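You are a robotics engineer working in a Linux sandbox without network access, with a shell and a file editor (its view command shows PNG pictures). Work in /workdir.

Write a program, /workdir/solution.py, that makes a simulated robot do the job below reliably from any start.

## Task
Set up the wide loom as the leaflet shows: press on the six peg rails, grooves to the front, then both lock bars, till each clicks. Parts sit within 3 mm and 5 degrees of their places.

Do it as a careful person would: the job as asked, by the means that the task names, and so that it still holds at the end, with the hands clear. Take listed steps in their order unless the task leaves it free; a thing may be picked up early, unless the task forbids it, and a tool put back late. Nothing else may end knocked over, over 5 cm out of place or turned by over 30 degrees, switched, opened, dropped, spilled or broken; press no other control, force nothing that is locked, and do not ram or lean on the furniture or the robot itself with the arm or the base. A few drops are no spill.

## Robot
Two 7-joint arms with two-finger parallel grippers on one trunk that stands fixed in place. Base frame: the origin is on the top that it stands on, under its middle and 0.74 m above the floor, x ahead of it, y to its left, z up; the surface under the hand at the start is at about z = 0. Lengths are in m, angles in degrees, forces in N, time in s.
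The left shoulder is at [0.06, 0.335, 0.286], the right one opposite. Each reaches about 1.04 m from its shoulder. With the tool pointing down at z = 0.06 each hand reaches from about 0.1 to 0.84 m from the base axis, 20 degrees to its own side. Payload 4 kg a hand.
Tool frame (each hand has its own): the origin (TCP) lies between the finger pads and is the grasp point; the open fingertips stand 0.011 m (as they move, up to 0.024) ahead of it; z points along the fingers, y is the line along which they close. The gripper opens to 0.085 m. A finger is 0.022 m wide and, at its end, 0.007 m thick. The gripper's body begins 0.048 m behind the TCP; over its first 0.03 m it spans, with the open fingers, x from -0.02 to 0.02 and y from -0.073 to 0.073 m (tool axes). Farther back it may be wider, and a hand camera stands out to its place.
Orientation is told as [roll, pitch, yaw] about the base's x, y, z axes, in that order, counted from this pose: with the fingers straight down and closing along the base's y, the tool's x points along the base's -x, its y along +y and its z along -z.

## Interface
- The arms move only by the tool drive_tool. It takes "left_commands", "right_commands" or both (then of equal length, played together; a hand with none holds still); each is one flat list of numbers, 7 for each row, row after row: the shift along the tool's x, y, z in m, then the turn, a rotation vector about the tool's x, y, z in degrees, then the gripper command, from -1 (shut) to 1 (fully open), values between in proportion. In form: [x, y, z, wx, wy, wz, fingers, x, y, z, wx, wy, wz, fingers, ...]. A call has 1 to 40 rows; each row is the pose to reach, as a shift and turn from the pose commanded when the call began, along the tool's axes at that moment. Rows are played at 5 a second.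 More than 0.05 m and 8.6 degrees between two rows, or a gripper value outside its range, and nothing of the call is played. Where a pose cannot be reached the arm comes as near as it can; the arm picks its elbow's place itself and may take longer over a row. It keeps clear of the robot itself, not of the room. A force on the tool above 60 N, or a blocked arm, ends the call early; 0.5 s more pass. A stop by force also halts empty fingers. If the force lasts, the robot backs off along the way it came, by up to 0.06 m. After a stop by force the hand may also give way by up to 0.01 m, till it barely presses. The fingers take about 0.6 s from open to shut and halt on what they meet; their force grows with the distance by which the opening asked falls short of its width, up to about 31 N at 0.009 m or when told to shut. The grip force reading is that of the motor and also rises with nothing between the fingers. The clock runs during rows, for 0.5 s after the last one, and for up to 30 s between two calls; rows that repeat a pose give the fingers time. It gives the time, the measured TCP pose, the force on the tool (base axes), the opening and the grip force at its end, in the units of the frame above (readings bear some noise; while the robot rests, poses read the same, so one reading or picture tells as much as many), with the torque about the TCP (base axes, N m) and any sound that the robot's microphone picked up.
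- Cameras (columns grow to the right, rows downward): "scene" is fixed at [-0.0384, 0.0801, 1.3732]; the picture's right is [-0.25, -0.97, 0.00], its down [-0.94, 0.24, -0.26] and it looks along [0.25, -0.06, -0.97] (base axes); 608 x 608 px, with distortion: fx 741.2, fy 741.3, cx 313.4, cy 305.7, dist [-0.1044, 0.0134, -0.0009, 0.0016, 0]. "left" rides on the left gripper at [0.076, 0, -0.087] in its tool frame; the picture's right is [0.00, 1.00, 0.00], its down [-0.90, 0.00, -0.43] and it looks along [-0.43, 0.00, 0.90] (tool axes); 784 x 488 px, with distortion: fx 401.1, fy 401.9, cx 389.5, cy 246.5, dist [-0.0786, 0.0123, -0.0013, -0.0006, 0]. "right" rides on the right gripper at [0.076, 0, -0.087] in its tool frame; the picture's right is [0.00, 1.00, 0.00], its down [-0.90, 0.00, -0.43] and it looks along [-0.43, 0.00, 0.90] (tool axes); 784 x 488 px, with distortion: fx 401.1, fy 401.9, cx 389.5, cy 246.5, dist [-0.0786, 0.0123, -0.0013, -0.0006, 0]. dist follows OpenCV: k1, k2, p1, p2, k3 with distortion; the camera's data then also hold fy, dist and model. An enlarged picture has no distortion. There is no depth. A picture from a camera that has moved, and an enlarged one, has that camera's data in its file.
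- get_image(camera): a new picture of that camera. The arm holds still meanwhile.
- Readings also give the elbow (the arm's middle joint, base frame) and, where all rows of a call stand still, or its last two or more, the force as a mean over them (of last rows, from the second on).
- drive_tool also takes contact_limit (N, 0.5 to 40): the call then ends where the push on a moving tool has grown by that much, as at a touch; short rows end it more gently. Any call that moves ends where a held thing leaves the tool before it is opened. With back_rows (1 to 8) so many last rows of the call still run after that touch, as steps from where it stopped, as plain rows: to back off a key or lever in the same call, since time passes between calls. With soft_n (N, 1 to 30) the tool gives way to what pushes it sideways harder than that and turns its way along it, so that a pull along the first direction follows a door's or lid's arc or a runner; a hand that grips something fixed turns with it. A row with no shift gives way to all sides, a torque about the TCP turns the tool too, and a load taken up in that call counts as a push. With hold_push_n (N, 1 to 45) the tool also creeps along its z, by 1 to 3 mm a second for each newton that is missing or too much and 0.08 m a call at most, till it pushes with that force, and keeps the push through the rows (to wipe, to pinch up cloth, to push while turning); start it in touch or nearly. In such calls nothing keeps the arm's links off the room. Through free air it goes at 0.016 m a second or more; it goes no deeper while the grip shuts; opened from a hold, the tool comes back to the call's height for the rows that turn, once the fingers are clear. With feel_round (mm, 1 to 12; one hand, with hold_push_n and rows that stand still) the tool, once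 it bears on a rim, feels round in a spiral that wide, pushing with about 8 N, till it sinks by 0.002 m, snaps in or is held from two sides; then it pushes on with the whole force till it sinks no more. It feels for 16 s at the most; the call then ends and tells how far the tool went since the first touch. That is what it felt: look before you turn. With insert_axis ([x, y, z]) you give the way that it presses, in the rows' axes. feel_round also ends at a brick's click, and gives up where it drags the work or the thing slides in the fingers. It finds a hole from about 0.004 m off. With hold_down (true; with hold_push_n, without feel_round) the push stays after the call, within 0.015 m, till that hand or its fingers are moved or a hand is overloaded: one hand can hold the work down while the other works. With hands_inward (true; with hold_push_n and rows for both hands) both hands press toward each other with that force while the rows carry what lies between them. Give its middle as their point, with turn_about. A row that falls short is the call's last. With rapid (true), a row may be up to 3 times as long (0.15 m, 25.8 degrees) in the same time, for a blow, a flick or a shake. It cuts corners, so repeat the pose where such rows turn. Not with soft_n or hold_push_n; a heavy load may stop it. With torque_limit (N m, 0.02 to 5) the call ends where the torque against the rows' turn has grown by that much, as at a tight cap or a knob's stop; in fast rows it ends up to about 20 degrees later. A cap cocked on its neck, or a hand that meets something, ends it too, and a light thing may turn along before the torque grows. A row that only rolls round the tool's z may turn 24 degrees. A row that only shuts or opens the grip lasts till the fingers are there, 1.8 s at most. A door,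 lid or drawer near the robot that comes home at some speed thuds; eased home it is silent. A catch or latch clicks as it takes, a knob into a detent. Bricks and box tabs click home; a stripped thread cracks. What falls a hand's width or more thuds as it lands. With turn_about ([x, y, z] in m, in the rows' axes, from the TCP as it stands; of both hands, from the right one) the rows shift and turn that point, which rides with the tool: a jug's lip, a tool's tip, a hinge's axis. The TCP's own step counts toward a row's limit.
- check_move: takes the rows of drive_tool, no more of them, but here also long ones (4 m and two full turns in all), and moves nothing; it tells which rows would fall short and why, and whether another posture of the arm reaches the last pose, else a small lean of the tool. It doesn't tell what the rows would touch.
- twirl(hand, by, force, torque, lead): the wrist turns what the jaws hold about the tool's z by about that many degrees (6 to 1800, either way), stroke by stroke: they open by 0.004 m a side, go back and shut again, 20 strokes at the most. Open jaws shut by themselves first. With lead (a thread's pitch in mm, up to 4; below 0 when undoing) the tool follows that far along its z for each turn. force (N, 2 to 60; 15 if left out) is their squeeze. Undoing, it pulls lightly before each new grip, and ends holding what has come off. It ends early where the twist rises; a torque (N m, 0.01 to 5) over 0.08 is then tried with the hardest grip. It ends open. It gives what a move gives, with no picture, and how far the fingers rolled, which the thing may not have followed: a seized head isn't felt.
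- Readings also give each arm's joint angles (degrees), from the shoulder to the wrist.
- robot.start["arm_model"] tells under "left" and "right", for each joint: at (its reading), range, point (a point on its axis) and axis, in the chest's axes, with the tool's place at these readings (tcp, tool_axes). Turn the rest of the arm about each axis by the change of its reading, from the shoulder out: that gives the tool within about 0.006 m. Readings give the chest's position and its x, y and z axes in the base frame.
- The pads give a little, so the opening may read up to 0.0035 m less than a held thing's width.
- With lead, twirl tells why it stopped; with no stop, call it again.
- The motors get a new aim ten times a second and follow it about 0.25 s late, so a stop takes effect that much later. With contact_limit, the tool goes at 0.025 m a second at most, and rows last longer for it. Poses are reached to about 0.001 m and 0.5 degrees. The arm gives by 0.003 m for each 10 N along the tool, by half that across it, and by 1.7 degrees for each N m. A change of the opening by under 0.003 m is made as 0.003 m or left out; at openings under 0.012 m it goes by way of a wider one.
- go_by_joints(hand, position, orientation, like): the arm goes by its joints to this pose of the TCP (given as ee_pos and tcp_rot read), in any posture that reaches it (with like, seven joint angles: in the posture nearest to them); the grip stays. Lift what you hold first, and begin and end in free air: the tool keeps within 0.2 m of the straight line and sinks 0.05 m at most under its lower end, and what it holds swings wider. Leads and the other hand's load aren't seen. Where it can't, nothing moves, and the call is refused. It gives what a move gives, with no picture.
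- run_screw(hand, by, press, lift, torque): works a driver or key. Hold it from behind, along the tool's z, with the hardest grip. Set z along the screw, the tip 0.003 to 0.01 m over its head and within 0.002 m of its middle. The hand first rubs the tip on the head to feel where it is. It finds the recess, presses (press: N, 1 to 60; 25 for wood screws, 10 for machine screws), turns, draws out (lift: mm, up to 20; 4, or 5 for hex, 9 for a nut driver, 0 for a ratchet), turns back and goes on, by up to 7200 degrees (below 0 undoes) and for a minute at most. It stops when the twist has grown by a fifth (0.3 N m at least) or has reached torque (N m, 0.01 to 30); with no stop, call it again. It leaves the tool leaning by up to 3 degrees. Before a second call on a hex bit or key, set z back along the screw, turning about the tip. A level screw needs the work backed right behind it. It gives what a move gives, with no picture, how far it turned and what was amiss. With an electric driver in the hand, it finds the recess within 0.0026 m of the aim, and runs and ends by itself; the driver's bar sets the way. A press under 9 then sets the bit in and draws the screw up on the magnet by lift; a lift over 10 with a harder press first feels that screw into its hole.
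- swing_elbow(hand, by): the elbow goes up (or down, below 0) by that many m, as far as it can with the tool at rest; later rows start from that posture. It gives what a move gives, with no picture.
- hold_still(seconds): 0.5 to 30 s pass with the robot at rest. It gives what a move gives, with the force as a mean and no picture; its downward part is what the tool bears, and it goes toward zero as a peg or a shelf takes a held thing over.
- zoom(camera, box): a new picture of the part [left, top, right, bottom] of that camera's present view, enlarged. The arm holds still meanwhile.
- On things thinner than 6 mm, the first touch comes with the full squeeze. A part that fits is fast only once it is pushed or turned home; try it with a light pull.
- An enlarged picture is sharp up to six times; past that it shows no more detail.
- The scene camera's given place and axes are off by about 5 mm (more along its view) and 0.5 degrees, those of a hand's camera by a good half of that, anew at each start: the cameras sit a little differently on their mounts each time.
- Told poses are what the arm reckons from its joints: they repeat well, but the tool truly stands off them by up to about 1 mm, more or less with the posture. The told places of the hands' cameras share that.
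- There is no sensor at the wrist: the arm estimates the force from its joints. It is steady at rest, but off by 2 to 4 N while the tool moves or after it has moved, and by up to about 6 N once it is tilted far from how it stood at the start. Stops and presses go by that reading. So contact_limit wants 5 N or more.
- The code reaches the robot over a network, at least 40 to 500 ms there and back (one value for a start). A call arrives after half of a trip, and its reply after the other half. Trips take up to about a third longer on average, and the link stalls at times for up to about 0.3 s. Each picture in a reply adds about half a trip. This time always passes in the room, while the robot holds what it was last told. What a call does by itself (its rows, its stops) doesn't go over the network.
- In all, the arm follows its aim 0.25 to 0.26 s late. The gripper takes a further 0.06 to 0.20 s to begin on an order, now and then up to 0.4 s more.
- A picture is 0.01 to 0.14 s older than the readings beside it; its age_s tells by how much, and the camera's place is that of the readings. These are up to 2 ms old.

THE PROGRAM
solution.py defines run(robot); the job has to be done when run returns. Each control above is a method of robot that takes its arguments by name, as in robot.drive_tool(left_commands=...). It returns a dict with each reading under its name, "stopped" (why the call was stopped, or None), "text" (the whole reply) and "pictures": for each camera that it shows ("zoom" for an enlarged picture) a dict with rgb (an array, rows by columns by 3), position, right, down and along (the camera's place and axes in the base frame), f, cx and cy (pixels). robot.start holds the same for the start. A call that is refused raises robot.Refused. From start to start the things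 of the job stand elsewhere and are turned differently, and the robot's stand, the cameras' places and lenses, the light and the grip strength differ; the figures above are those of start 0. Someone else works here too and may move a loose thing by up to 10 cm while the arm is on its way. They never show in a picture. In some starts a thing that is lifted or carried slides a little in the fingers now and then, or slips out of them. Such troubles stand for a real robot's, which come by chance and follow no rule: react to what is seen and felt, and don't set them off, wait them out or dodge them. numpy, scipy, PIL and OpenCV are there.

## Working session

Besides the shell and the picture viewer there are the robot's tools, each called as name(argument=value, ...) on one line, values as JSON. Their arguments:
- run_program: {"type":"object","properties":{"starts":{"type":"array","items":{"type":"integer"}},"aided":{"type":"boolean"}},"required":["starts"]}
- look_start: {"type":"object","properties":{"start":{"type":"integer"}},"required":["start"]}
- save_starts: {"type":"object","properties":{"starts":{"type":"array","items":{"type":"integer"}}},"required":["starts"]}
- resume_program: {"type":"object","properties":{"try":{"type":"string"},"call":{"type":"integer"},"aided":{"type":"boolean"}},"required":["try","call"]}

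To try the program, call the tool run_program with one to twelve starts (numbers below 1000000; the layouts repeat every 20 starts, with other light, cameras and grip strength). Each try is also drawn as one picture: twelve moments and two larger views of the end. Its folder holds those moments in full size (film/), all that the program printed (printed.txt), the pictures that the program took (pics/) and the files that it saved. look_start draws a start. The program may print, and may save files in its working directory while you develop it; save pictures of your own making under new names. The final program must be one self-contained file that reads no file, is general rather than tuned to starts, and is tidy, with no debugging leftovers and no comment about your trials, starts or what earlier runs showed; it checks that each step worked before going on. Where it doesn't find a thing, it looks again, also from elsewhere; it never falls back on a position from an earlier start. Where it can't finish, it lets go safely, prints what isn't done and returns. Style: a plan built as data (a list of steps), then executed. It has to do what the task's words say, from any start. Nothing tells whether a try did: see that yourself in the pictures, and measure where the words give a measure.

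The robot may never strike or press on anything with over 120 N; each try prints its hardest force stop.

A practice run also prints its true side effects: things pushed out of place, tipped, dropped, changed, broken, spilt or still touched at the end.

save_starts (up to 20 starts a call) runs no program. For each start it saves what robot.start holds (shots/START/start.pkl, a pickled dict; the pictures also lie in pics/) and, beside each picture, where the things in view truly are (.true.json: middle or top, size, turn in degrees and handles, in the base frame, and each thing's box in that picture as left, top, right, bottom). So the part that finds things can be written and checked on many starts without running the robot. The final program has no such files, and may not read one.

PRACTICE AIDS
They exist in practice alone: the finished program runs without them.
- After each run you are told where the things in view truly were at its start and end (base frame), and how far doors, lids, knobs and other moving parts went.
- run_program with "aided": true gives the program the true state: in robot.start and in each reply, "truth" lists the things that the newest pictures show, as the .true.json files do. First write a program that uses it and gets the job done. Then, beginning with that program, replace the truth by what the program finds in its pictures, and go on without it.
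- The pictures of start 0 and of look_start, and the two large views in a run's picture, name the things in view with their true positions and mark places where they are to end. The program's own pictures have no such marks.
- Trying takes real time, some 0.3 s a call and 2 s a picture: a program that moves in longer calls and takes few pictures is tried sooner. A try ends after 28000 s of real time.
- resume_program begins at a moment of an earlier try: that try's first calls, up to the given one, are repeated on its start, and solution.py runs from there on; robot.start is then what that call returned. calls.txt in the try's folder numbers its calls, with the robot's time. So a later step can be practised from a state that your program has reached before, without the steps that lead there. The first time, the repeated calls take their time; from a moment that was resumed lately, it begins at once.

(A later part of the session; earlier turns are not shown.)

```bash
cd /workdir && cat src/f_job.py
```

```text
# ---------------------------------------------------------------- the job

NARROW = 0.024          # opening that leaves the hand camera a free view to both sides
GROOVE_PROOF = 25.0     # evidence needed for a rail's direction
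PRESS_IN_HAND, PRESS_ON_TOP = 28.0, 38.0    # newtons
ALL_ROUND = range(0, 360, 30)
TRIES = 12


class Job:
    """What is known of the plate and the parts, and the steps that work on them."""

    def __init__(self, robot):
        self.robot = robot
        self.room = Room()
        self.arms = [Arm(robot, name, self.room) for name in ("right", "left")]
        self.scene_gains = white_balance(robot.start["pictures"]["scene"]["rgb"])
        self.plate = None
        self.boards = []
        self.loose = []
        self.seated = []
        self.spots = []     # level places on the boards where rails lay

    # ---- what is where

    def at_seat(self, seat):
        return Part(seat.colour, self.plate @ seat.pose)

    def parts(self, but=None):
        """The seated and the loose parts."""
        return ([self.at_seat(seat) for seat in self.seated if seat is not but]
                + [part for part in self.loose if part is not but])

    def loom_shape(self):
        return PLATE + [solid for seat in self.seated for solid in moved(KINDS[seat.colour].shape, seat.pose)]

    def obstacles(self, but=None, with_supports=True):
        boxes = [(self.plate, hull) for hull in PLATE_HULLS]
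        boxes += [(part.pose, hull) for part in self.parts(but) for hull in part.kind.hulls]
        if with_supports:
            boxes += [(np.eye(4), TABLE_HULL)] + [(board, BOARD_HULL) for board in self.boards]
        return Boxes(boxes)

    def bodies(self, colour=None):
        """Convex pieces of the known parts, or of those of one colour."""
        return [piece for part in self.parts() if colour in (None, part.colour)
                for piece in pieces(part.kind.shape, part.pose)]

    def clear_view(self, view, part, but=None):
        """A view without the other parts that may hide a part or blend into it."""
        level = part.lowest + 0.005
        return view.without([piece for other in self.parts(but or part) for piece in pieces(other.kind.shape, other.pose)
                             if other.colour == part.colour or piece[:, 2].max() > level])

    def on_loom(self, part):
        return Boxes([(self.plate, OVER_PLATE)]).clearance(part.points) < 0

    def missing(self, colour):
        """How many parts of a colour are neither seated nor known to lie somewhere."""
        return sum(seat.colour == colour for seat in SEATS) - sum(part.colour == colour for part in self.parts())

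    def scene(self):
        return View(self.robot.get_image(camera="scene")["pictures"]["scene"], self.scene_gains)

    # ---- moving the hands about

    def park(self, arm):
        if not arm.parked:
            arm.rise_to(0.13)
            arm.move(arm.rest_pose(), NARROW if arm.load is None else None)
            if abs(arm.angles[2] - ELBOW_SWING) > 25:
                arm.straighten()
            arm.parked = True

    def use(self, arm):
        """Get the other arm out of the way and this one above everything."""
        for other in self.arms:
            if other is not arm:
                self.park(other)
        arm.rise_to(0.085)
        if arm.load is None and abs(arm.angles[2] - ELBOW_SWING) > 45:
            arm.straighten()

    def look_at(self, point, height, yaws=ALL_ROUND, aside=0.0, arms=None):
        """A view from a hand whose camera has a point in the free upper part of its picture; None if out of reach."""
        target, options = shift(*point[:2]), []
        for arm, yaw, extra, lean in itertools.product(arms or self.arms, yaws, (0, 0.04, 0.08), (0, 10, 20)):
            pose = pointing_down((0, 0, height + extra), yaw) @ shift(x=0.36 * (height + extra + 0.07) - 0.076)
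            pose = shift(*turn("z", yaws[0])[:3, 1] * aside) @ pose
            outward = turn("z", heading(target[:3, 3] - arm.chain.shoulder))
            pose = target @ outward @ turn("y", lean) @ inverse(outward) @ pose
            turning = abs(wrap(yaw - heading(-arm.pose[:3, 0])))
            options.append((20 * extra + 0.03 * lean + 0.3 * arm.parked + 0.003 * turning
                            + 2 * np.linalg.norm(arm.chain.reach(pose)), arm, pose))
        best = (np.inf, None, None)
        for cost, arm, pose in sorted(options, key=lambda option: option[0]):
            if cost < best[0]:
                best = min(best, (cost + arm.strain(pose), arm, pose), key=lambda option: option[0])
        _, arm, pose = best
        if arm is None:
            return None
        self.use(arm)
        arm.move(pose, NARROW if arm.load is None else None)
        return arm.look()

    # ---- finding the plate and the parts

    def see_plate(self, view):
        """Update the plate's pose from a view; tells whether it was found."""
        shape = self.loom_shape()
        result = None
        if self.plate is not None:
            view = view.without([piece for part in self.loose for piece in pieces(part.kind.shape, part.pose)])
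            flat = levelled(self.plate)
            flat[2, 3] = PLATE_TOP
            result = fit(shape, [view], flat, spread([5, 5, 1], [0.25, 0.25, 2]))
        if result is None or not result.holds(0.7, 150):
            others = [r for r in (result, find_plate(view, shape)) if r is not None and r.holds(0.6, 150)]
            result = min(others, key=lambda r: r.misfit, default=None)
        log('plate', result, result and result.pose)
        if result is not None:
            self.plate = result.pose
        return result is not None

    def seek_plate(self, arms=None):
        """Look for the plate where it was, where the scene camera shows mint, and then all over."""
        def places():
            if self.plate is not None:
                yield self.plate[:2, 3]
            patch = mint_patch(self.scene())
            if patch is not None:
                yield patch.mean(0)
            yield from ((0.30, y) for y in (0.1, -0.1, 0.3))

        for place, height in ((p, h) for p in places() for h in (0.18, 0.26)):
            view = self.look_at(place, height, arms=arms)
            if view is None:
                continue
            for arm in arms or ():
                if arm.load is not None:
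                    view = view.without(pieces(arm.load.kind.shape, arm.pose @ arm.load.pose), 6)
            if self.see_plate(view):
                return view
        raise Trouble("the plate is nowhere to be seen")

    def take_stock(self, view):
        """Strike off loose parts that are gone from a view, and add those that are new in it."""
        for part in list(self.loose):
            result = fit(part.kind.shape, [self.clear_view(view, part)], part.pose, spread([3, 3, 2], [1, 4, 2]), (6, 3, 2))
            if result.points > 100 and not result.holds(0.55):
                self.loose.remove(part)
        for colour in KINDS:
            arrows = pieces([solid for solid in PLATE if solid.colour == colour], self.plate)
            for strip in strips(view, colour, self.bodies(colour) + arrows):
                part = identify(view.without(self.bodies(colour)), colour, strip)
                if part is None:
                    continue
                clear = self.clear_view(view, part)
                result = fit(part.kind.shape, [clear], part.pose, ANYHOW, (5, 3, 2))
                log('new', colour, result, result.pose)
                if result.holds(0.72, 120):
                    self.loose.append(Part(colour, result.pose, stray=bool(self.spots)))
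                    settle(self.loose[-1], [clear])

    def search(self, colour):
        """Look round until every loose part of a colour is accounted for."""
        def places():
            if self.room.lost_at is not None:
                yield self.room.lost_at, 0.18, ALL_ROUND
            for arm in self.arms:
                self.park(arm)
            hints = [strip for strip in strips(self.scene(), colour, self.bodies(colour))
                     if strip[0][0] < self.room.front + 0.03 and strip[2] > 0.06]
            for middle, angle, _ in sorted(hints, key=lambda s: abs(s[2] - KINDS[colour].length))[:3]:
                yield middle, 0.15, (angle + 90, angle - 90)
                yield middle, 0.15, (angle, angle + 180)
            for yaws in ((180, 150, 210), (90, -90)):
                for aside in (0.0, -0.2, 0.2, -0.36, 0.36):
                    yield (0.30, self.plate[1, 3] + aside), 0.22, yaws

        for place, height, yaws in places():
            view = self.look_at(place, height, yaws)
            if view is not None:
                self.see_plate(view)
                self.take_stock(view)
            if self.missing(colour) <= 0:
                break
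        self.room.lost_at = None

    def examine(self, part):
        """Measure a part from both sides and, for an upright rail, tell which way its grooves face."""
        kind, views, evidence, misses = part.kind, [], 0.0, 0
        needs_front = kind.has_front and part.side == 0
        axis = heading(part.pose[:3, 1])
        for aside, yaws in ((0.11, (axis, axis + 180)), (-0.11, (axis, axis + 180)),
                            (0.0, (axis + 90,)), (0.0, (axis - 90,)), (0.0, (axis + 45, axis - 135))):
            view = self.look_at(part.pose[:3, 3], 0.11 + part.lowest, yaws, aside)
            if view is None:
                continue
            clear = self.clear_view(view, part)
            result = fit(kind.shape, [clear], part.pose, spread([4, 4, 3], [1.5, 8, 2]))
            log('examining', result, inverse(part.pose) @ result.pose)
            if result.holds(0.6):
                views.append(clear)
                evidence += groove_evidence(kind, clear, result.pose) if needs_front else 0.0
            elif result.points > 80:
                misses += 1
                if misses > 1 or result.match < 0.35:
                    self.loose.remove(part)
                    self.room.lost_at = part.pose[:3, 3]
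                    raise Trouble(f"a {part.colour} part is no longer where it was")
            if len(views) >= 2 and (abs(evidence) > GROOVE_PROOF or not needs_front):
                break
        if not views:
            raise Trouble(f"no hand can get a view of a {part.colour} part")
        part.pose = fit(kind.shape, views[-2:], part.pose @ FLIPS[int(evidence < 0)], ANYHOW, (6, 4, 3, 2)).pose
        settle(part, views[-2:])
        log('examined', part.colour, len(views), round(evidence), part.pose)

    # ---- taking and putting down

    def see_load(self, arm):
        """Measure how the part sits in the fingers; returns the view with that part left out."""
        kind, view = arm.load.kind, arm.look()
        held = arm.pose @ arm.load.pose
        clear = [self.clear_view(view, Part(arm.load.colour, held))]
        result = fit(kind.shape, clear, held, spread([1.5, 6, 2], [3, 0.2, 1]), (30, 12, 5, 3, 2))
        slide = to_twist(inverse(held) @ result.pose)
        if not result.holds(0.8) or np.abs(slide).max() > 0.05 or np.abs(slide[:3]).max() > 0.004:
            for pitch, along in itertools.product((0, -10, 10, -22, 22), (0, -0.012, 0.012)):
                other = fit(kind.shape, clear, held @ shift(y=along) @ turn("x", pitch),
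                            spread([2, 8, 4], [5, 1, 2]), (40, 20, 10, 5, 3, 2))
                if other.points > 80 and other.misfit < result.misfit - 0.08:
                    result = other
        log('load', result, inverse(held) @ result.pose, arm.opening)
        if not result.holds(0.55, 60):
            raise Trouble(f"the {arm.load.colour} part is not in the fingers as it was taken")
        arm.load.pose = inverse(arm.pose) @ result.pose
        return view.without(pieces(kind.shape, result.pose), 3)

    def pick(self, part, transfer):
        """Look once more from close by, grip the part and lift it."""
        arm, grip = transfer.arm, transfer.grip
        self.use(arm)
        above = shift(z=0.05) @ part.pose @ grip.pose
        arm.move(shift(z=max(0.09 - above[2, 3], 0)) @ above, grip.opening)
        result = fit(part.kind.shape, [self.clear_view(arm.look(), part)], part.pose, ON_LEVEL)
        log('pick', arm.name, result, inverse(part.pose) @ result.pose, grip.pose, grip.width, grip.cost, transfer.cost)
        if result.points > 60:
            if result.match < 0.55 or np.linalg.norm(result.pose[:3, 3] - part.pose[:3, 3]) > 0.006:
                arm.shunned.append(part.pose @ grip.pose)
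                raise Trouble(f"a {part.colour} part is not under the hand as expected")
            part.pose = result.pose
        goal = part.pose @ grip.pose
        arm.move(shift(z=0.03) @ goal, step=0.015)
        if arm.lower(goal) > 0.003:
            arm.shunned.append(goal)
            raise Trouble("the fingers met something on the way down")
        arm.grip(0)
        log('grip', arm.opening, arm.pose[:3, 3] - goal[:3, 3], arm.force)
        if arm.opening < 0.004 or abs(arm.opening - grip.width) > grip.slack:
            arm.shunned.append(goal)
            raise Trouble(f"the fingers did not close on the {part.colour} part as planned")
        self.loose.remove(part)
        arm.load = Part(part.colour, inverse(grip.pose))
        arm.rise_to(arm.pose[2, 3] + max(CARRY_HEIGHT - part.lowest, 0.04), step=0.015)

    def release(self, arm, margin):
        """Open a little and draw the fingers out along themselves."""
        self.room.lost_at = (arm.pose @ arm.load.pose)[:3, 3]
        arm.load = None
        arm.grip(arm.opening + margin)
        arm.move(arm.pose @ shift(z=-0.045), step=0.012)
        arm.rise_to(0.09)

    def put_down(self, arm, goal, margin=0.010):
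        """Carry the held part to a free place and leave it there."""
        tool = goal @ inverse(arm.load.pose)
        arm.move(shift(z=CARRY_HEIGHT - LEVELS[1]) @ tool)
        arm.lower(shift(z=0.0007) @ tool)
        self.release(arm, margin)

    def free_spots(self, part, roll):
        """(pose, cost) of the places on the boards where a part fits, resting with a roll about its length."""
        kind, spots = part.kind, [(spot, 1.0) for spot in self.spots]
        if abs(part.pose[2, 1]) < 1e-3 and abs(part.lowest - LEVELS[1]) < 1e-3:
            middle = apply(part.pose, [0, 0, kind.height / 2])
            spots.append((shift(*middle[:2], LEVELS[1]) @ rigid(levelled(part.pose)[:3, :3]), 0.0))
        rolled = turn("y", roll) @ shift(z=-kind.height / 2)
        rolled = shift(z=-Part(part.colour, rolled).lowest) @ rolled
        obstacles, goals = self.obstacles(part, with_supports=False), []
        for (spot, cost), flip, across, along in itertools.product(
                spots, FLIPS, (0, -0.012, 0.012, -0.024, 0.024), (0, 0.02)):
            goal = spot @ flip @ shift(across, along) @ rolled
            gap = obstacles.clearance(apply(goal, kind.points))
            if gap > 0.006:
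                goals.append((goal, cost + 20 * (abs(across) + abs(along)) + 150 * max(0.022 - gap, 0)))
        return goals

    def stand_up(self, part):
        """Take a part that lies on its side by its pegs or handle and tip it onto its foot, if there is room."""
        goals = self.free_spots(part, np.sign(part.side) * (90 - STAND_UP_SWING))
        transfer = best_transfer(self.arms, part.pose, lengthwise_grips(part), goals, self.obstacles(part), 8)
        if transfer is not None:
            print(f"standing up a {part.colour} part")
            self.pick(part, transfer)
            self.put_down(transfer.arm, transfer.goal, 0.005)
        return transfer is not None

    def shift_part(self, part):
        """Take a part however it lies and put it down flat at another free place."""
        goals = [(goal, cost) for goal, cost in self.free_spots(part, np.clip(part.side, -145, 145))
                 if np.linalg.norm((goal - part.pose)[:2, 3]) > 0.03]
        transfer = best_transfer(self.arms, part.pose, rough_grips(part), goals, self.obstacles(part), 30)
        if transfer is None:
            raise Trouble(f"no hand can get hold of a {part.colour} part")
        print(f"moving a {part.colour} part to a better place")
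        self.pick(part, transfer)
        self.put_down(transfer.arm, transfer.goal)

    def let_go(self):
        """After trouble: put down whatever a hand still holds, and lift the hands clear."""
        for arm, gently in itertools.product(self.arms, (True, False)):
            try:
                if arm.load is None and arm.asked_opening == 0 and arm.pose[2, 3] < 0.08:
                    arm.grip(arm.opening + 0.008)
                elif arm.load is not None:
                    arm.rise_to(0.10)
                    part = Part(arm.load.colour, arm.pose @ arm.load.pose)
                    goals = [(goal, cost + arm.strain(goal @ inverse(arm.load.pose)))
                             for goal, cost in self.free_spots(part, np.clip(part.side, -145, 145))]
                    goal, cost = min(goals, key=lambda g: g[1], default=(None, np.inf))
                    if gently and np.isfinite(cost):
                        self.put_down(arm, goal)
                    else:
                        arm.lower(shift(z=-part.lowest) @ arm.pose)
                        self.release(arm, 0.010)
                arm.rise_to(0.10)
            except Trouble as trouble:
                print(f"while letting go: {trouble}")

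    # ---- pressing on

    def plan_seating(self, part, seat):
        goals = [(self.plate @ seat.pose @ flip, 0.0) for flip in FLIPS[:1 if part.kind.has_front else 2]]
        return best_transfer(self.arms, part.pose, upright_grips(part.kind), goals, self.obstacles(part), 12)

    def choose_part(self, seat):
        """The part to deal with next: one that is in the way or astray, else by the shortest ways to the seats."""
        parts = [part for part in self.loose if part.colour == seat.colour]
        first = [part for part in self.loose if self.on_loom(part)] or [part for part in parts if part.stray]
        if first:
            return max(first, key=lambda part: part.pose[2, 3])
        if not parts:
            raise Trouble(f"no loose {seat.colour} part is to be seen")
        seats = [seat] + [s for s in SEATS if s.colour == seat.colour and s is not seat and s not in self.seated]
        places = [self.at_seat(s).pose[:3, 3] for s in seats]

        def way(part, place):
            shoulder = min((arm.chain.shoulder for arm in self.arms), key=lambda s: abs(s[1] - part.pose[1, 3]))
            cramped = max(0.28 - np.linalg.norm((place - shoulder)[:2]), 0)
            return np.sum((part.pose[:3, 3] - place) ** 2) + 2 * cramped

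        return min(itertools.permutations(parts),
                   key=lambda order: sum(way(part, place) for part, place in zip(order, places)))[0]

    def fetch(self, seat):
        """Bring a part for a seat above it, setting parts right first if need be; returns the arm that holds it."""
        for _ in range(5):
            if self.missing(seat.colour) > 0:
                self.search(seat.colour)
            part = self.choose_part(seat)
            self.examine(part)
            ready = part.colour == seat.colour and tilt(part.pose) < 20
            transfer = self.plan_seating(part, seat) if ready else None
            if transfer is not None:
                self.pick(part, transfer)
                transfer.arm.move(shift(z=CARRY_HEIGHT - transfer.goal[2, 3]) @ transfer.goal @ transfer.grip.pose)
                return transfer.arm
            if not (abs(part.pose[2, 0]) > 0.9 and self.stand_up(part)):
                self.shift_part(part)
            self.search(part.colour)
        raise Trouble(f"a {seat.colour} part could not be set upright within reach")

    def line_up(self, arm, seat):
        """Bring the held part just above its seat, going by pictures that show both; returns its height."""
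        kind = arm.load.kind
        for number in range(10):
            view = self.see_load(arm)
            if not self.see_plate(view):
                self.seek_plate([arm])
            held, goal = arm.pose @ arm.load.pose, self.at_seat(seat).pose
            if not kind.has_front and held[:3, 1] @ goal[:3, 1] < 0:
                goal = goal @ END_FOR_END
            ends = apply(inverse(goal) @ held, [[0, -kind.length / 2, 0], [0, kind.length / 2, 0]])
            off = np.abs(np.r_[ends[:, 0], ends[:, 1].mean()]).max()
            log('line up', round(off * 1e3, 2), inverse(goal) @ held)
            if off < 0.001 + 0.0001 * number and np.abs(ends[:, 2] - kind.hover).max() < 0.004:
                return ends[:, 2].mean()
            tool = goal @ inverse(arm.load.pose)
            if not np.isfinite(arm.strain(tool)):
                raise Trouble(f"the {seat.name} is out of reach with this grip")
            if off > 0.008 or ends[:, 2].mean() > CARRY_HEIGHT:
                arm.rise_to(arm.pose[2, 3] + CARRY_HEIGHT - held[2, 3])
                arm.move(shift(z=CARRY_HEIGHT - goal[2, 3]) @ tool)
            elif arm.lower(shift(z=kind.hover) @ tool) > 0.004:
                arm.rise_to(arm.pose[2, 3] + 0.012)
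        raise Trouble(f"the {seat.name} could not be lined up")

    def push_home(self, seat):
        """Press with shut fingertips on a part that stands in its seat; tells whether it stands there."""
        part = self.at_seat(seat)
        top = part.pose @ shift(0, part.kind.press_place, part.kind.height)
        options = [(arm, pinch(top @ flip, 0, 0, 0, lean), 0.1 * abs(lean) + 0.3 * arm.parked)
                   for arm in self.arms for flip in FLIPS for lean in LEANS]
        arm, tool, _ = min(options, key=lambda option: option[0].strain(option[1]) + option[2])
        self.use(arm)
        arm.move(shift(z=0.05) @ tool, 0)
        result = fit(part.kind.shape, [self.clear_view(arm.look(), part, seat)], part.pose, spread([3, 3, 3], [2, 3, 2]))
        off = to_twist(inverse(part.pose) @ result.pose)
        log('push', result, inverse(part.pose) @ result.pose)
        if result.points > 60 and (result.match < 0.55 or np.abs(off[:2]).max() > 0.003 or tilt(result.pose) > 10):
            return False
        arm.move(shift(z=0.012) @ tool, step=0.012)
        arm.press(0.012, 0.0015, PRESS_ON_TOP)
        arm.rise_to(0.10)
        return True

    # ---- the steps of the plan

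    def calibrate(self, name):
        """Find a hand camera's mounting error by viewing the plate from four sides."""
        arm = next(arm for arm in self.arms if arm.name == name)
        self.seek_plate([arm])
        sightings = []
        facing = heading(self.plate[:3, 3] - arm.chain.shoulder) + 180
        for swing, height, aside in ((-105, 0.16, 0.04), (-35, 0.13, -0.04), (35, 0.17, 0.04), (105, 0.14, -0.04)):
            view = self.look_at(self.plate[:3, 3], height, [facing + swing], aside, [arm])
            result = view and fit(self.loom_shape(), [view], self.plate, spread([10, 10, 8], [1, 1, 2]), (24, 12, 6, 3, 2))
            if result and not result.holds(0.7, 150):
                result = find_plate(view, self.loom_shape())
            if result:
                log('sighting', result)
                sightings.append((view.told, inverse(view.pose) @ result.pose))
        if len(sightings) < 3:
            raise Trouble(f"the {name} camera got too few views of the plate")
        mount_error, plate, disagreement = solve_mount(sightings)
        log('mount', name, mount_error, plate, disagreement * 1e3)
        if disagreement > 0.0025:
            raise Trouble(f"the {name} camera's views of the plate disagree")
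        arm.mount_error, self.plate = mount_error, plate

    def survey(self, name):
        """Note the parts and their board on one hand's side of the plate."""
        arm, views = next(arm for arm in self.arms if arm.name == name), []
        for aside in (0.16, 0.36):
            view = self.look_at((0.33, self.plate[1, 3] + arm.side * aside), 0.24, (180, 150, 210), arms=[arm])
            if view is not None:
                self.take_stock(view)
                views.append(view)
        board = find_board(views, [part for part in self.loose if arm.side * (part.pose - self.plate)[1, 3] > 0])
        if board is not None:
            self.boards.append(board)

    def count_parts(self):
        """Make sure that every part is found, and note the room that they mark out."""
        for colour in KINDS:
            if self.missing(colour) > 0:
                self.search(colour)
            if self.missing(colour) > 0:
                raise Trouble(f"a {colour} part is nowhere to be seen")
        places = np.array([part.pose[:3, 3] for part in self.loose])
        self.room.front = max(self.room.front, places[:, 0].max() + 0.03)
        self.room.right = min(self.room.right, places[:, 1].min() - 0.28)
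        self.arms[0].parked = False
        self.spots = [shift(z=LEVELS[1] - part.pose[2, 3]) @ levelled(part.pose)
                      for part in self.loose if part.kind.has_front]

    def press_on(self, seat):
        """Fetch a part of the seat's colour and press it down until it clicks."""
        if seat in self.seated:
            return
        arm = self.fetch(seat)
        clicks = self.room.clicks
        try:
            arm.press(self.line_up(arm, seat), 0.0015, PRESS_IN_HAND)
            if self.room.clicks <= clicks:
                arm.rise_to(arm.pose[2, 3] + arm.load.kind.hover, step=0.004)
                arm.press(self.line_up(arm, seat), 0.003, PRESS_IN_HAND)
            self.release(arm, 0.006)
            if self.room.clicks <= clicks:
                self.push_home(seat)
        finally:
            if self.room.clicks > clicks:
                self.room.clicks, self.room.lost_at = clicks + 1, None
                self.seated.append(seat)
                print(f"{seat.name}: clicked home")
        if seat not in self.seated:
            raise Trouble(f"the {seat.name} did not click")

    def secure(self, seats):
        """If a part was heard to pop out, find it among some seats and press it home again."""
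        for seat in seats:
            if seat in self.seated and self.room.clicks < len(self.seated) and not self.push_home(seat):
                self.seated.remove(seat)
                self.room.lost_at = self.at_seat(seat).pose[:3, 3]
            self.press_on(seat)

    def inspect(self):
        """Measure every part against its place on the plate."""
        view = self.seek_plate()
        for seat in SEATS:
            part = self.at_seat(seat)
            result = fit(part.kind.shape, [self.clear_view(view, part, seat)], part.pose, spread([2, 2, 1], [1, 1, 2]), (6, 3, 2))
            off = to_twist(inverse(part.pose) @ result.pose)
            gap, angle = np.linalg.norm(off[:3]), np.degrees(np.linalg.norm(off[3:]))
            verdict = "in place" if result.holds(0.55, 40) and gap < 0.003 and angle < 5 else "NOT confirmed"
            print(f"{seat.name}: {verdict} ({gap / MM:.1f} mm, {angle:.1f} degrees off)")

    def clear_hands(self):
        for arm in self.arms:
            self.park(arm)


RAIL_SEATS = [seat for colour in ("pink", "blue") for seat in SEATS if seat.colour == colour]
BAR_SEATS = [seat for seat in SEATS if seat.colour == "purple"]
PLAN = [
    ("calibrate the right camera", Job.calibrate, "right"),
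    ("survey the right side", Job.survey, "right"),
    ("calibrate the left camera", Job.calibrate, "left"),
    ("survey the left side", Job.survey, "left"),
    ("count the parts", Job.count_parts),
    *((f"press on the {seat.name}", Job.press_on, seat) for seat in RAIL_SEATS),
    ("make sure that the rails hold", Job.secure, RAIL_SEATS),
    *((f"press on the {seat.name}", Job.press_on, seat) for seat in BAR_SEATS),
    ("make sure that the lock bars hold", Job.secure, BAR_SEATS),
    ("inspect the loom", Job.inspect),
    ("clear the hands", Job.clear_hands),
]


def run(robot):
    job = Job(robot)
    for number, (name, action, *arguments) in enumerate(PLAN):
        for _ in range(TRIES):
            try:
                action(job, *arguments)
                break
            except Trouble as trouble:
                print(f"{name}: {trouble}")
                job.let_go()
        else:
            print("Not done: " + "; ".join(step[0] for step in PLAN[number:]))
            return
    print("The loom is set up.")
```

```bash
cd /workdir && cat src/b_vision.py src/c_find.py
```

```text
# ---------------------------------------------------------------- pictures

# In the plane of redness and blueness: hue, chroma of the full colour, strictness about the hue.
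TINTS = {"pink": (20, 0.16, 1.0), "purple": (60, 0.20, 1.0), "blue": (114, 0.22, 0.75),
         "mint": (196, 0.05, 0.4), "wood": (315, 0.08, 0.6)}


def fingertip_reach(opening):
    """How far the fingertips stand ahead of the TCP."""
    return 0.024 - 0.013 * ((opening / 2 - 0.005) / 0.0375) ** 2


def white_balance(rgb):
    """Channel gains that make the pale table top neutral."""
    pixels = rgb.reshape(-1, 3)[::7].astype(float)
    high, low = pixels.max(1), pixels.min(1)
    pale = pixels[(high - low < 0.3 * high) & (low > 70) & (high < 250)]
    return 1 / np.median(pale / pale[:, 1:2], axis=0) if len(pale) > 100 else np.ones(3)


def lookup(image, pixels, how=cv2.INTER_NEAREST):
    image = image.view(np.uint8) if image.dtype == bool else image
    return cv2.remap(image, pixels[..., 0].astype(np.float32), pixels[..., 1].astype(np.float32), how)


class View:
    """An undistorted picture with its camera's pose, its colour masks and its usable area."""

    def __init__(self, picture, gains, mount_error=np.eye(4)):
        left, _, right = np.linalg.svd(np.c_[picture["right"], picture["down"], picture["along"]])
        self.told = rigid(left @ right, picture["position"])
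        self.pose = self.told @ mount_error
        border = 24
        height, width = picture["rgb"].shape[:2]
        self.focal = np.array([picture["f"], picture.get("fy", picture["f"])], float)
        self.centre = np.array([picture["cx"], picture["cy"]], float) + border
        raw, flat = ([[self.focal[0], 0, c[0]], [0, self.focal[1], c[1]], [0, 0, 1]]
                     for c in (self.centre - border, self.centre))
        us, vs = cv2.initUndistortRectifyMap(
            np.array(raw), np.array(picture.get("dist", np.zeros(5)), float), None, np.array(flat),
            (width + 2 * border, height + 2 * border), cv2.CV_32FC1)
        self.rgb = cv2.remap((picture["rgb"] * gains).astype(np.float32), us, vs, cv2.INTER_LINEAR)
        self.usable = (us > 1) & (us < width - 2) & (vs > 1) & (vs < height - 2)

        red, green, blue = cv2.split(cv2.GaussianBlur(self.rgb, (0, 0), 0.7))
        total = red + green + blue + 30
        redness, blueness = (red - green) / total, (blue - green) / total
        self.strength = {}
        for colour, (hue, chroma, strictness) in TINTS.items():
            cos, sin = np.cos(np.radians(hue)), np.sin(np.radians(hue))
            along, across = cos * redness + sin * blueness, cos * blueness - sin * redness
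            self.strength[colour] = np.clip((along - strictness * np.abs(across)) / chroma, 0, 1).astype(np.float32)
        self.strength["grey"] = np.clip(1 - 1.3 * self.strength["mint"] - self.strength["pink"]
                                        - self.strength["blue"] - self.strength["purple"], 0, 1)

    def mask(self, colour):
        return self.strength[colour] > 0.55

    def project(self, points):
        """Pixels and depths of points given in the base frame."""
        local = apply(inverse(self.pose), points)
        depth = np.maximum(local[..., 2], 1e-3)
        return local[..., :2] / depth[..., None] * self.focal + self.centre, depth

    def on_level(self, pixels, height):
        """Where the rays through some pixels meet a level plane."""
        rays = np.c_[(pixels - self.centre) / self.focal, np.ones(len(pixels))] @ self.pose[:3, :3].T
        return self.pose[:3, 3] + rays * (height - self.pose[2, 3]) / np.minimum(rays[:, 2:], -1e-3)

    def paint(self, pieces):
        """Mask of the area that some convex pieces (base frame) cover."""
        mask = np.zeros(self.usable.shape, np.uint8)
        for corners in pieces:
            pixels, depth = self.project(corners)
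            if depth.min() > 0.01:
                hull = cv2.convexHull(np.round(pixels * 8).astype(np.int32))
                cv2.fillConvexPoly(mask, hull, 1, shift=3)
        return mask > 0

    def without(self, pieces, margin=2):
        """The same view with the area of some convex pieces left out."""
        rest, kernel = copy.copy(self), np.ones((2 * margin + 1,) * 2, np.uint8)
        rest.usable = self.usable & (cv2.dilate(self.paint(pieces).view(np.uint8), kernel) == 0)
        return rest

    def without_fingers(self, tool, opening):
        tip, inner = fingertip_reach(opening) / MM, opening / 2 / MM
        pieces = []
        for side in (-1, 1):
            def section(half_width, near, far, z):
                return block((-half_width, half_width), (side * near, side * far), (z,))
            knuckle = section(15, inner + 4, inner + 23, tip - 38)
            pieces += [np.vstack([section(11.5, inner, inner + 9, tip + 0.5),
                                  section(11.5, inner, inner + 18, tip - 38)]),
                       np.vstack([knuckle, section(20, 8, 74, -55)])]
        return self.without([apply(tool, piece) for piece in pieces])


# ---------------------------------------------------------------- fitting a shape to pictures

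def outline(view, shape, pose, gap=2.5):
    """Visible points of a shape's outline: own-frame place, pixel, outward normal and solid."""
    hulls, found = [], []
    for index, solid in enumerate(shape):
        pixels, depth = view.project(apply(pose, solid.corners))
        if depth.min() < 0.02:
            continue
        first = cv2.convexHull(pixels.astype(np.float32), returnPoints=False).ravel()
        second = np.roll(first, -1)
        side = pixels[second] - pixels[first]
        length = np.linalg.norm(side, axis=1) + 1e-9
        normal = np.c_[side[:, 1], -side[:, 0]] / length[:, None]
        hulls.append((index, normal, (normal * pixels[first]).sum(1)))
        ends = np.cumsum(length)
        along = np.arange(gap / 2, ends[-1], gap * (1 if solid.layer else 2))
        edge = np.searchsorted(ends, along)
        a, b = first[edge], second[edge]
        share = 1 - (ends[edge] - along) / length[edge]
        in_space = share * depth[a] / (share * depth[a] + (1 - share) * depth[b])
        found.append(np.c_[solid.corners[a] + in_space[:, None] * (solid.corners[b] - solid.corners[a]),
                           pixels[a] + share[:, None] * side[edge], normal[edge],
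                           np.full(len(edge), index)])
    found = np.vstack(found + [np.zeros((0, 8))])
    found = found[((found[:, 3:5] > 0) & (found[:, 3:5] < view.usable.shape[::-1])).all(1)]
    if len(found):
        found = found[lookup(view.usable, found[None, :, 3:5])[0] > 0]
    owner = found[:, 7].astype(int)
    layers = np.array([solid.layer for solid in shape])
    seen = np.ones(len(found), bool)
    for index, normal, offset in hulls:
        below = (owner != index) & (layers[owner] <= layers[index])
        for out in (1.0, 3.0):
            seen &= ~(below & ((found[:, 3:5] + out * found[:, 5:7]) @ normal.T < offset + 0.5).all(1))
    return found[seen, :3], found[seen, 3:5], found[seen, 5:7], owner[seen]


def edge_offsets(view, pixels, normals, colours, reach):
    """Distance along each normal to the nearest place where the colour ends (nan if none)."""
    steps = np.arange(-reach - 3, reach + 3.01, 0.5)
    lines = pixels[:, None] + steps[None, :, None] * normals[:, None]
    strength = np.zeros(lines.shape[:2])
    for colour in set(colours):
        strength[colours == colour] = lookup(view.strength[colour], lines[colours == colour], cv2.INTER_LINEAR)
    usable = lookup(view.usable, lines) > 0
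    total = np.c_[np.zeros(len(lines)), np.cumsum(strength, 1)]
    k = np.arange(6, len(steps) - 6)
    before, after = (total[:, k + 1] - total[:, k - 3]) / 4, (total[:, k + 5] - total[:, k + 1]) / 4
    drop = before - after
    is_end = ((drop > 0.2) & (after < 0.6 * before) & (drop >= maximum_filter1d(drop, 7, axis=1))
              & usable[:, k - 6] & usable[:, k + 6])
    offsets = steps[k[np.where(is_end, np.abs(steps[k]), 1e3).argmin(1)]] + 0.25
    for _ in range(3):
        across = offsets[:, None] + np.linspace(-2.25, 2.25, 10)
        profile = lookup(view.rgb, pixels[:, None] + across[..., None] * normals[:, None], cv2.INTER_LINEAR)
        outer = profile[:, -2:].mean(1)
        contrast = profile[:, :2].mean(1) - outer
        cover = np.einsum("nkc,nc->nk", profile[:, 2:-2] - outer[:, None], contrast)
        offsets += 0.5 * np.clip(cover / ((contrast ** 2).sum(1)[:, None] + 1), 0, 1).sum(1) - 1.5
    return np.where(is_end.any(1), offsets, np.nan)


def edge_terms(view, shape, pose, reach):
    """Edge offsets, their derivatives by a twist of the shape, and their weights.

    A part's lower edges count less: the glossy sides above them mirror what it stands on.
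    """
    points, pixels, normals, owner = outline(view, shape, pose)
    if not len(points):
        return np.zeros(0), np.zeros((0, 6)), np.zeros(0)
    offsets = edge_offsets(view, pixels, normals, np.array([s.colour for s in shape])[owner], reach)
    relative = inverse(view.pose) @ pose
    local = apply(relative, points)
    slope = normals * view.focal / local[:, 2:]
    slope = np.c_[slope, -(slope * local[:, :2]).sum(1) / local[:, 2]] @ relative[:3, :3]
    soles = np.array([(s.corners @ pose[2, :3]).min() if s.layer > 1 else -np.inf for s in shape])
    weights = np.array([s.weight for s in shape])[owner] * np.where(points @ pose[2, :3] < soles[owner] + MM, 0.35, 1)
    return offsets, np.c_[slope, np.cross(points, slope)], weights


@dataclass
class Fit:
    pose: np.ndarray
    match: float    # share of the outline that lies on an edge of its colour, in the worst view
    misfit: float   # mean capped square of the edge offsets
    points: int

    def holds(self, match=0.6, points=80):
        return self.match >= match and self.points >= points


def fit(shape, views, guess, error, reaches=(10, 5, 3, 2), tolerance=1.5):
    """Move a shape from a guessed pose until its outline lies on the pictures' edges.

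    A seventh unknown takes up how much the lens fattens or thins every outline.
    """
    to_level = np.eye(7)
    to_level[:3, :3] = to_level[3:6, 3:6] = (inverse(levelled(guess)) @ guess)[:3, :3]
    stiffness = to_level.T @ np.diag(np.r_[error, 0.25] ** -2.0) @ to_level
    pose = guess
    for reach in reaches:
        offsets, slopes, weights = map(np.concatenate, zip(*(edge_terms(v, shape, pose, reach) for v in views)))
        hit = np.isfinite(offsets)
        offsets, slopes, weights = offsets[hit], np.c_[slopes[hit], np.ones(hit.sum())], weights[hit]
        away, step = np.r_[to_twist(inverse(guess) @ pose), 0], np.zeros(7)
        for scale in (reach, reach / 2, reach / 4, reach / 4):
            trust = weights ** 2 / (1 + ((offsets - slopes @ step) / scale) ** 2) / 2
            step = np.linalg.solve((slopes.T * trust) @ slopes + stiffness,
                                   (slopes.T * trust) @ offsets - stiffness @ away)
        pose = pose @ from_twist(step[:6])
    terms = [edge_terms(view, shape, pose, 3) for view in views]
    terms = [(np.fmin(np.abs(offsets), tolerance), weights) for offsets, _, weights in terms if len(offsets) >= 30]
    if not terms:
        return Fit(pose, 0.0, np.inf, 0)
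    gaps, weights = map(np.concatenate, zip(*terms))
    match = min(np.average(g < tolerance, weights=w) for g, w in terms)
    return Fit(pose, match, np.average(gaps ** 2, weights=weights), len(gaps))


# ---------------------------------------------------------------- finding things

ON_LEVEL = spread([6, 6, 0.2], [0.15, 0.3, 4])
ANYHOW = spread([10, 10, 10], [4, 25, 5])
CELL = 0.002
TABLE_GRID = np.stack(np.meshgrid(np.arange(0.04, 0.60, CELL), np.arange(-0.66, 0.82, CELL), [PLATE_TOP],
                                  indexing="ij"), axis=-1)[:, :, 0]


def patches(view, mask, least_area, bridge=0.0):
    """Patches of a mask, joined across gaps, as points on the plate's level; largest first."""
    top_view = lookup(mask & view.usable, np.clip(view.project(TABLE_GRID)[0], -1, 9999))
    top_view = cv2.morphologyEx(top_view, cv2.MORPH_OPEN, np.ones((2, 2), np.uint8))
    disc = cv2.getStructuringElement(cv2.MORPH_ELLIPSE, (2 * int(bridge / CELL / 2) + 1,) * 2)
    labels = cv2.connectedComponents(cv2.dilate(top_view, disc))[1] * top_view
    areas = np.bincount(labels.ravel()) * CELL ** 2
    return [TABLE_GRID[labels == i][:, :2] for i in np.argsort(-areas) if i and areas[i] >= least_area]


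def strips(view, colour, known=()):
    """Straight, narrow stretches of a colour outside some known pieces: (middle, heading, length)."""
    explained = cv2.dilate(view.paint(known).view(np.uint8), np.ones((7, 7), np.uint8)) > 0
    joined = cv2.morphologyEx(view.mask(colour).view(np.uint8), cv2.MORPH_CLOSE, np.ones((3, 3), np.uint8)) > 0
    angles = np.radians(np.arange(0, 180, 2))
    normals = np.c_[-np.sin(angles), np.cos(angles)]
    found = []
    for points in patches(view, joined & ~explained, 3e-4, 0.032):
        for _ in range(4):
            if len(points) * CELL ** 2 < 3e-4:
                break
            across = (points - points.mean(0)) @ normals.T
            bins = np.arange(-0.2, 0.2, CELL)
            fill = np.array([np.convolve(np.histogram(a, bins)[0], [1, 2, 3, 3, 3, 2, 1], "same") for a in across.T])
            best, place = np.unravel_index(fill.argmax(), fill.shape)
            off = np.abs(across[:, best] - bins[place] - CELL / 2)
            core = points[off < 0.010]
            axis = np.linalg.svd(core - core.mean(0), full_matrices=False)[2][0]
            low, high = np.percentile((core - core.mean(0)) @ axis, [0.5, 99.5])
            if high - low > 0.04 and np.sum((off > 0.018) & (off < 0.028)) < 0.35 * len(core):
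                found.append((np.r_[core.mean(0) + axis * (low + high) / 2, PLATE_TOP], heading(axis), high - low))
            points = points[off > 0.020]
    return found


def identify(view, colour, strip):
    """The part, lying on any side, that best explains a strip; None if there is none."""
    kind = KINDS[colour]
    middle, angle, length = strip
    axis, spare = turn("z", angle)[:3, 0], (kind.length - length) / 2
    middles = [middle] if abs(spare) < 0.012 else [middle + spare * axis, middle - spare * axis]
    if spare < -0.005:
        middles.append(middle + (view.pose[:3, 3] - middle) * (1 - kind.length / length))
    best = None
    for rolls in ((0, 90, -90), (45, -45, 180, 135, -135)):
        for place, roll in itertools.product(middles, rolls):
            guess = shift(*place) @ turn("z", angle - 90) @ turn("y", roll) @ shift(z=-0.006)
            result = fit(kind.shape, [view], guess, ANYHOW, (14, 8, 5, 3, 2))
            plausible = -0.006 < Part(colour, result.pose).lowest < 0.055 and abs(result.pose[2, 1]) < 0.5
            if plausible and result.holds(0.55, 120) and (best is None or result.misfit < best.misfit):
                best = result
        if best is not None and best.holds(0.88):
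            break
    return best and Part(colour, best.pose)


def settle(part, views):
    """Put a part's pose flat on its support if that is how it rests."""
    pose, side = part.pose, part.side
    if abs(pose[2, 1]) < 0.025 and abs(part.roll - side) < 7 and abs(side) < 180:
        for level in LEVELS:
            height = level + (part.kind.width / 2 if side else 0)
            if abs(pose[2, 3] - height) < 0.003:
                flat = shift(z=height - pose[2, 3]) @ levelled(pose) @ turn("y", side)
                refined = levelled(fit(part.kind.shape, views, flat, ON_LEVEL, (5, 3, 2)).pose)
                part.pose = shift(z=height - refined[2, 3]) @ refined @ turn("y", side)


def groove_evidence(kind, view, pose):
    """How much better a rail fits a view as posed than end for end (the pegs are cut open at the front)."""
    posed, other = (fit(kind.shape, [view], p, spread([2, 2, 1], [0.5, 3, 1]), (3, 2, 2))
                    for p in (pose, pose @ END_FOR_END))
    return (other.misfit - posed.misfit) * posed.points if posed.holds() or other.holds() else 0.0


def mint_patch(view):
    """Points of the plate's top in a view, or None."""
    found = patches(view, view.mask("mint"), 2e-4)
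    if not found or sum(map(len, found)) * CELL ** 2 < 0.006:
        return None
    middle = found[0].mean(0)
    return np.vstack([p for p in found if np.linalg.norm(p.mean(0) - middle) < 0.13])


def find_plate(view, shape):
    """The best fit of the plate to a view, trying every turn at every corner of the mint patch."""
    points = mint_patch(view)
    if points is None:
        return None
    corners = cv2.boxPoints(cv2.minAreaRect((points / MM).astype(np.float32))) * MM
    angle, middle = heading(corners[1] - corners[0]), corners.mean(0)
    guesses = []
    for quarter, corner in itertools.product(range(4), corners):
        frame = turn("z", angle + 90 * quarter)
        own = np.sign((corner - middle) @ frame[:2, :2]) * [0.11, 0.10]
        guess = shift(*(corner - frame[:2, :2] @ own), PLATE_TOP) @ frame
        if all(np.abs(guess - other).max() > 0.006 for other in guesses):
            guesses.append(guess)
    best = min((fit(shape, [view], guess, spread([10, 10, 5], [0.5, 0.5, 4]), (20, 12, 6, 3, 2)) for guess in guesses),
               key=lambda result: result.misfit)
    return best if best.holds(0.6, 150) else None


def find_board(views, parts):
    """The pose of the board that some parts lie on, or None."""
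    rails = [part for part in parts if part.kind.has_front]
    if not rails or not views:
        return None
    middle = np.mean([part.pose[:2, 3] for part in parts], axis=0)
    guesses = [shift(*middle, LEVELS[1]) @ rigid(levelled(rail.pose)[:3, :3]) @ shift(across)
               for rail in rails for across in (-0.02, 0.02)]
    best = min((fit(BOARD, views, guess, spread([30, 30, 0.2], [0.1, 0.1, 6]), (40, 40, 20, 10, 5, 3), 3)
                for guess in guesses), key=lambda result: result.misfit)
    log('board', best, best.pose)
    return shift(z=LEVELS[1] - best.pose[2, 3]) @ levelled(best.pose) if best.holds(0.6) else None


def solve_mount(sightings):
    """A hand camera's mounting error from (told camera pose, plate in the camera's frame) pairs.

    Returns the error, the plate's pose and the largest disagreement between the sightings.
    """
    first = levelled(sightings[0][0] @ sightings[0][1])
    first[2, 3] = PLATE_TOP

    def unpack(x):
        return from_twist(x[:6]), first @ shift(x[6], x[7]) @ turn("z", np.degrees(x[8]))

    def gaps(x):
        mount, plate = unpack(x)
        return np.concatenate([apply(told @ mount @ seen, PLATE_CORNERS) - apply(plate, PLATE_CORNERS)
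                               for told, seen in sightings]).ravel()

    prior = spread([4, 4, 4], [0.5, 0.5, 0.5])
    x = least_squares(lambda x: np.r_[gaps(x) / 0.0005, x[:6] / prior], np.zeros(9), x_scale=0.001).x
    return *unpack(x), np.abs(gaps(x)).max()
```

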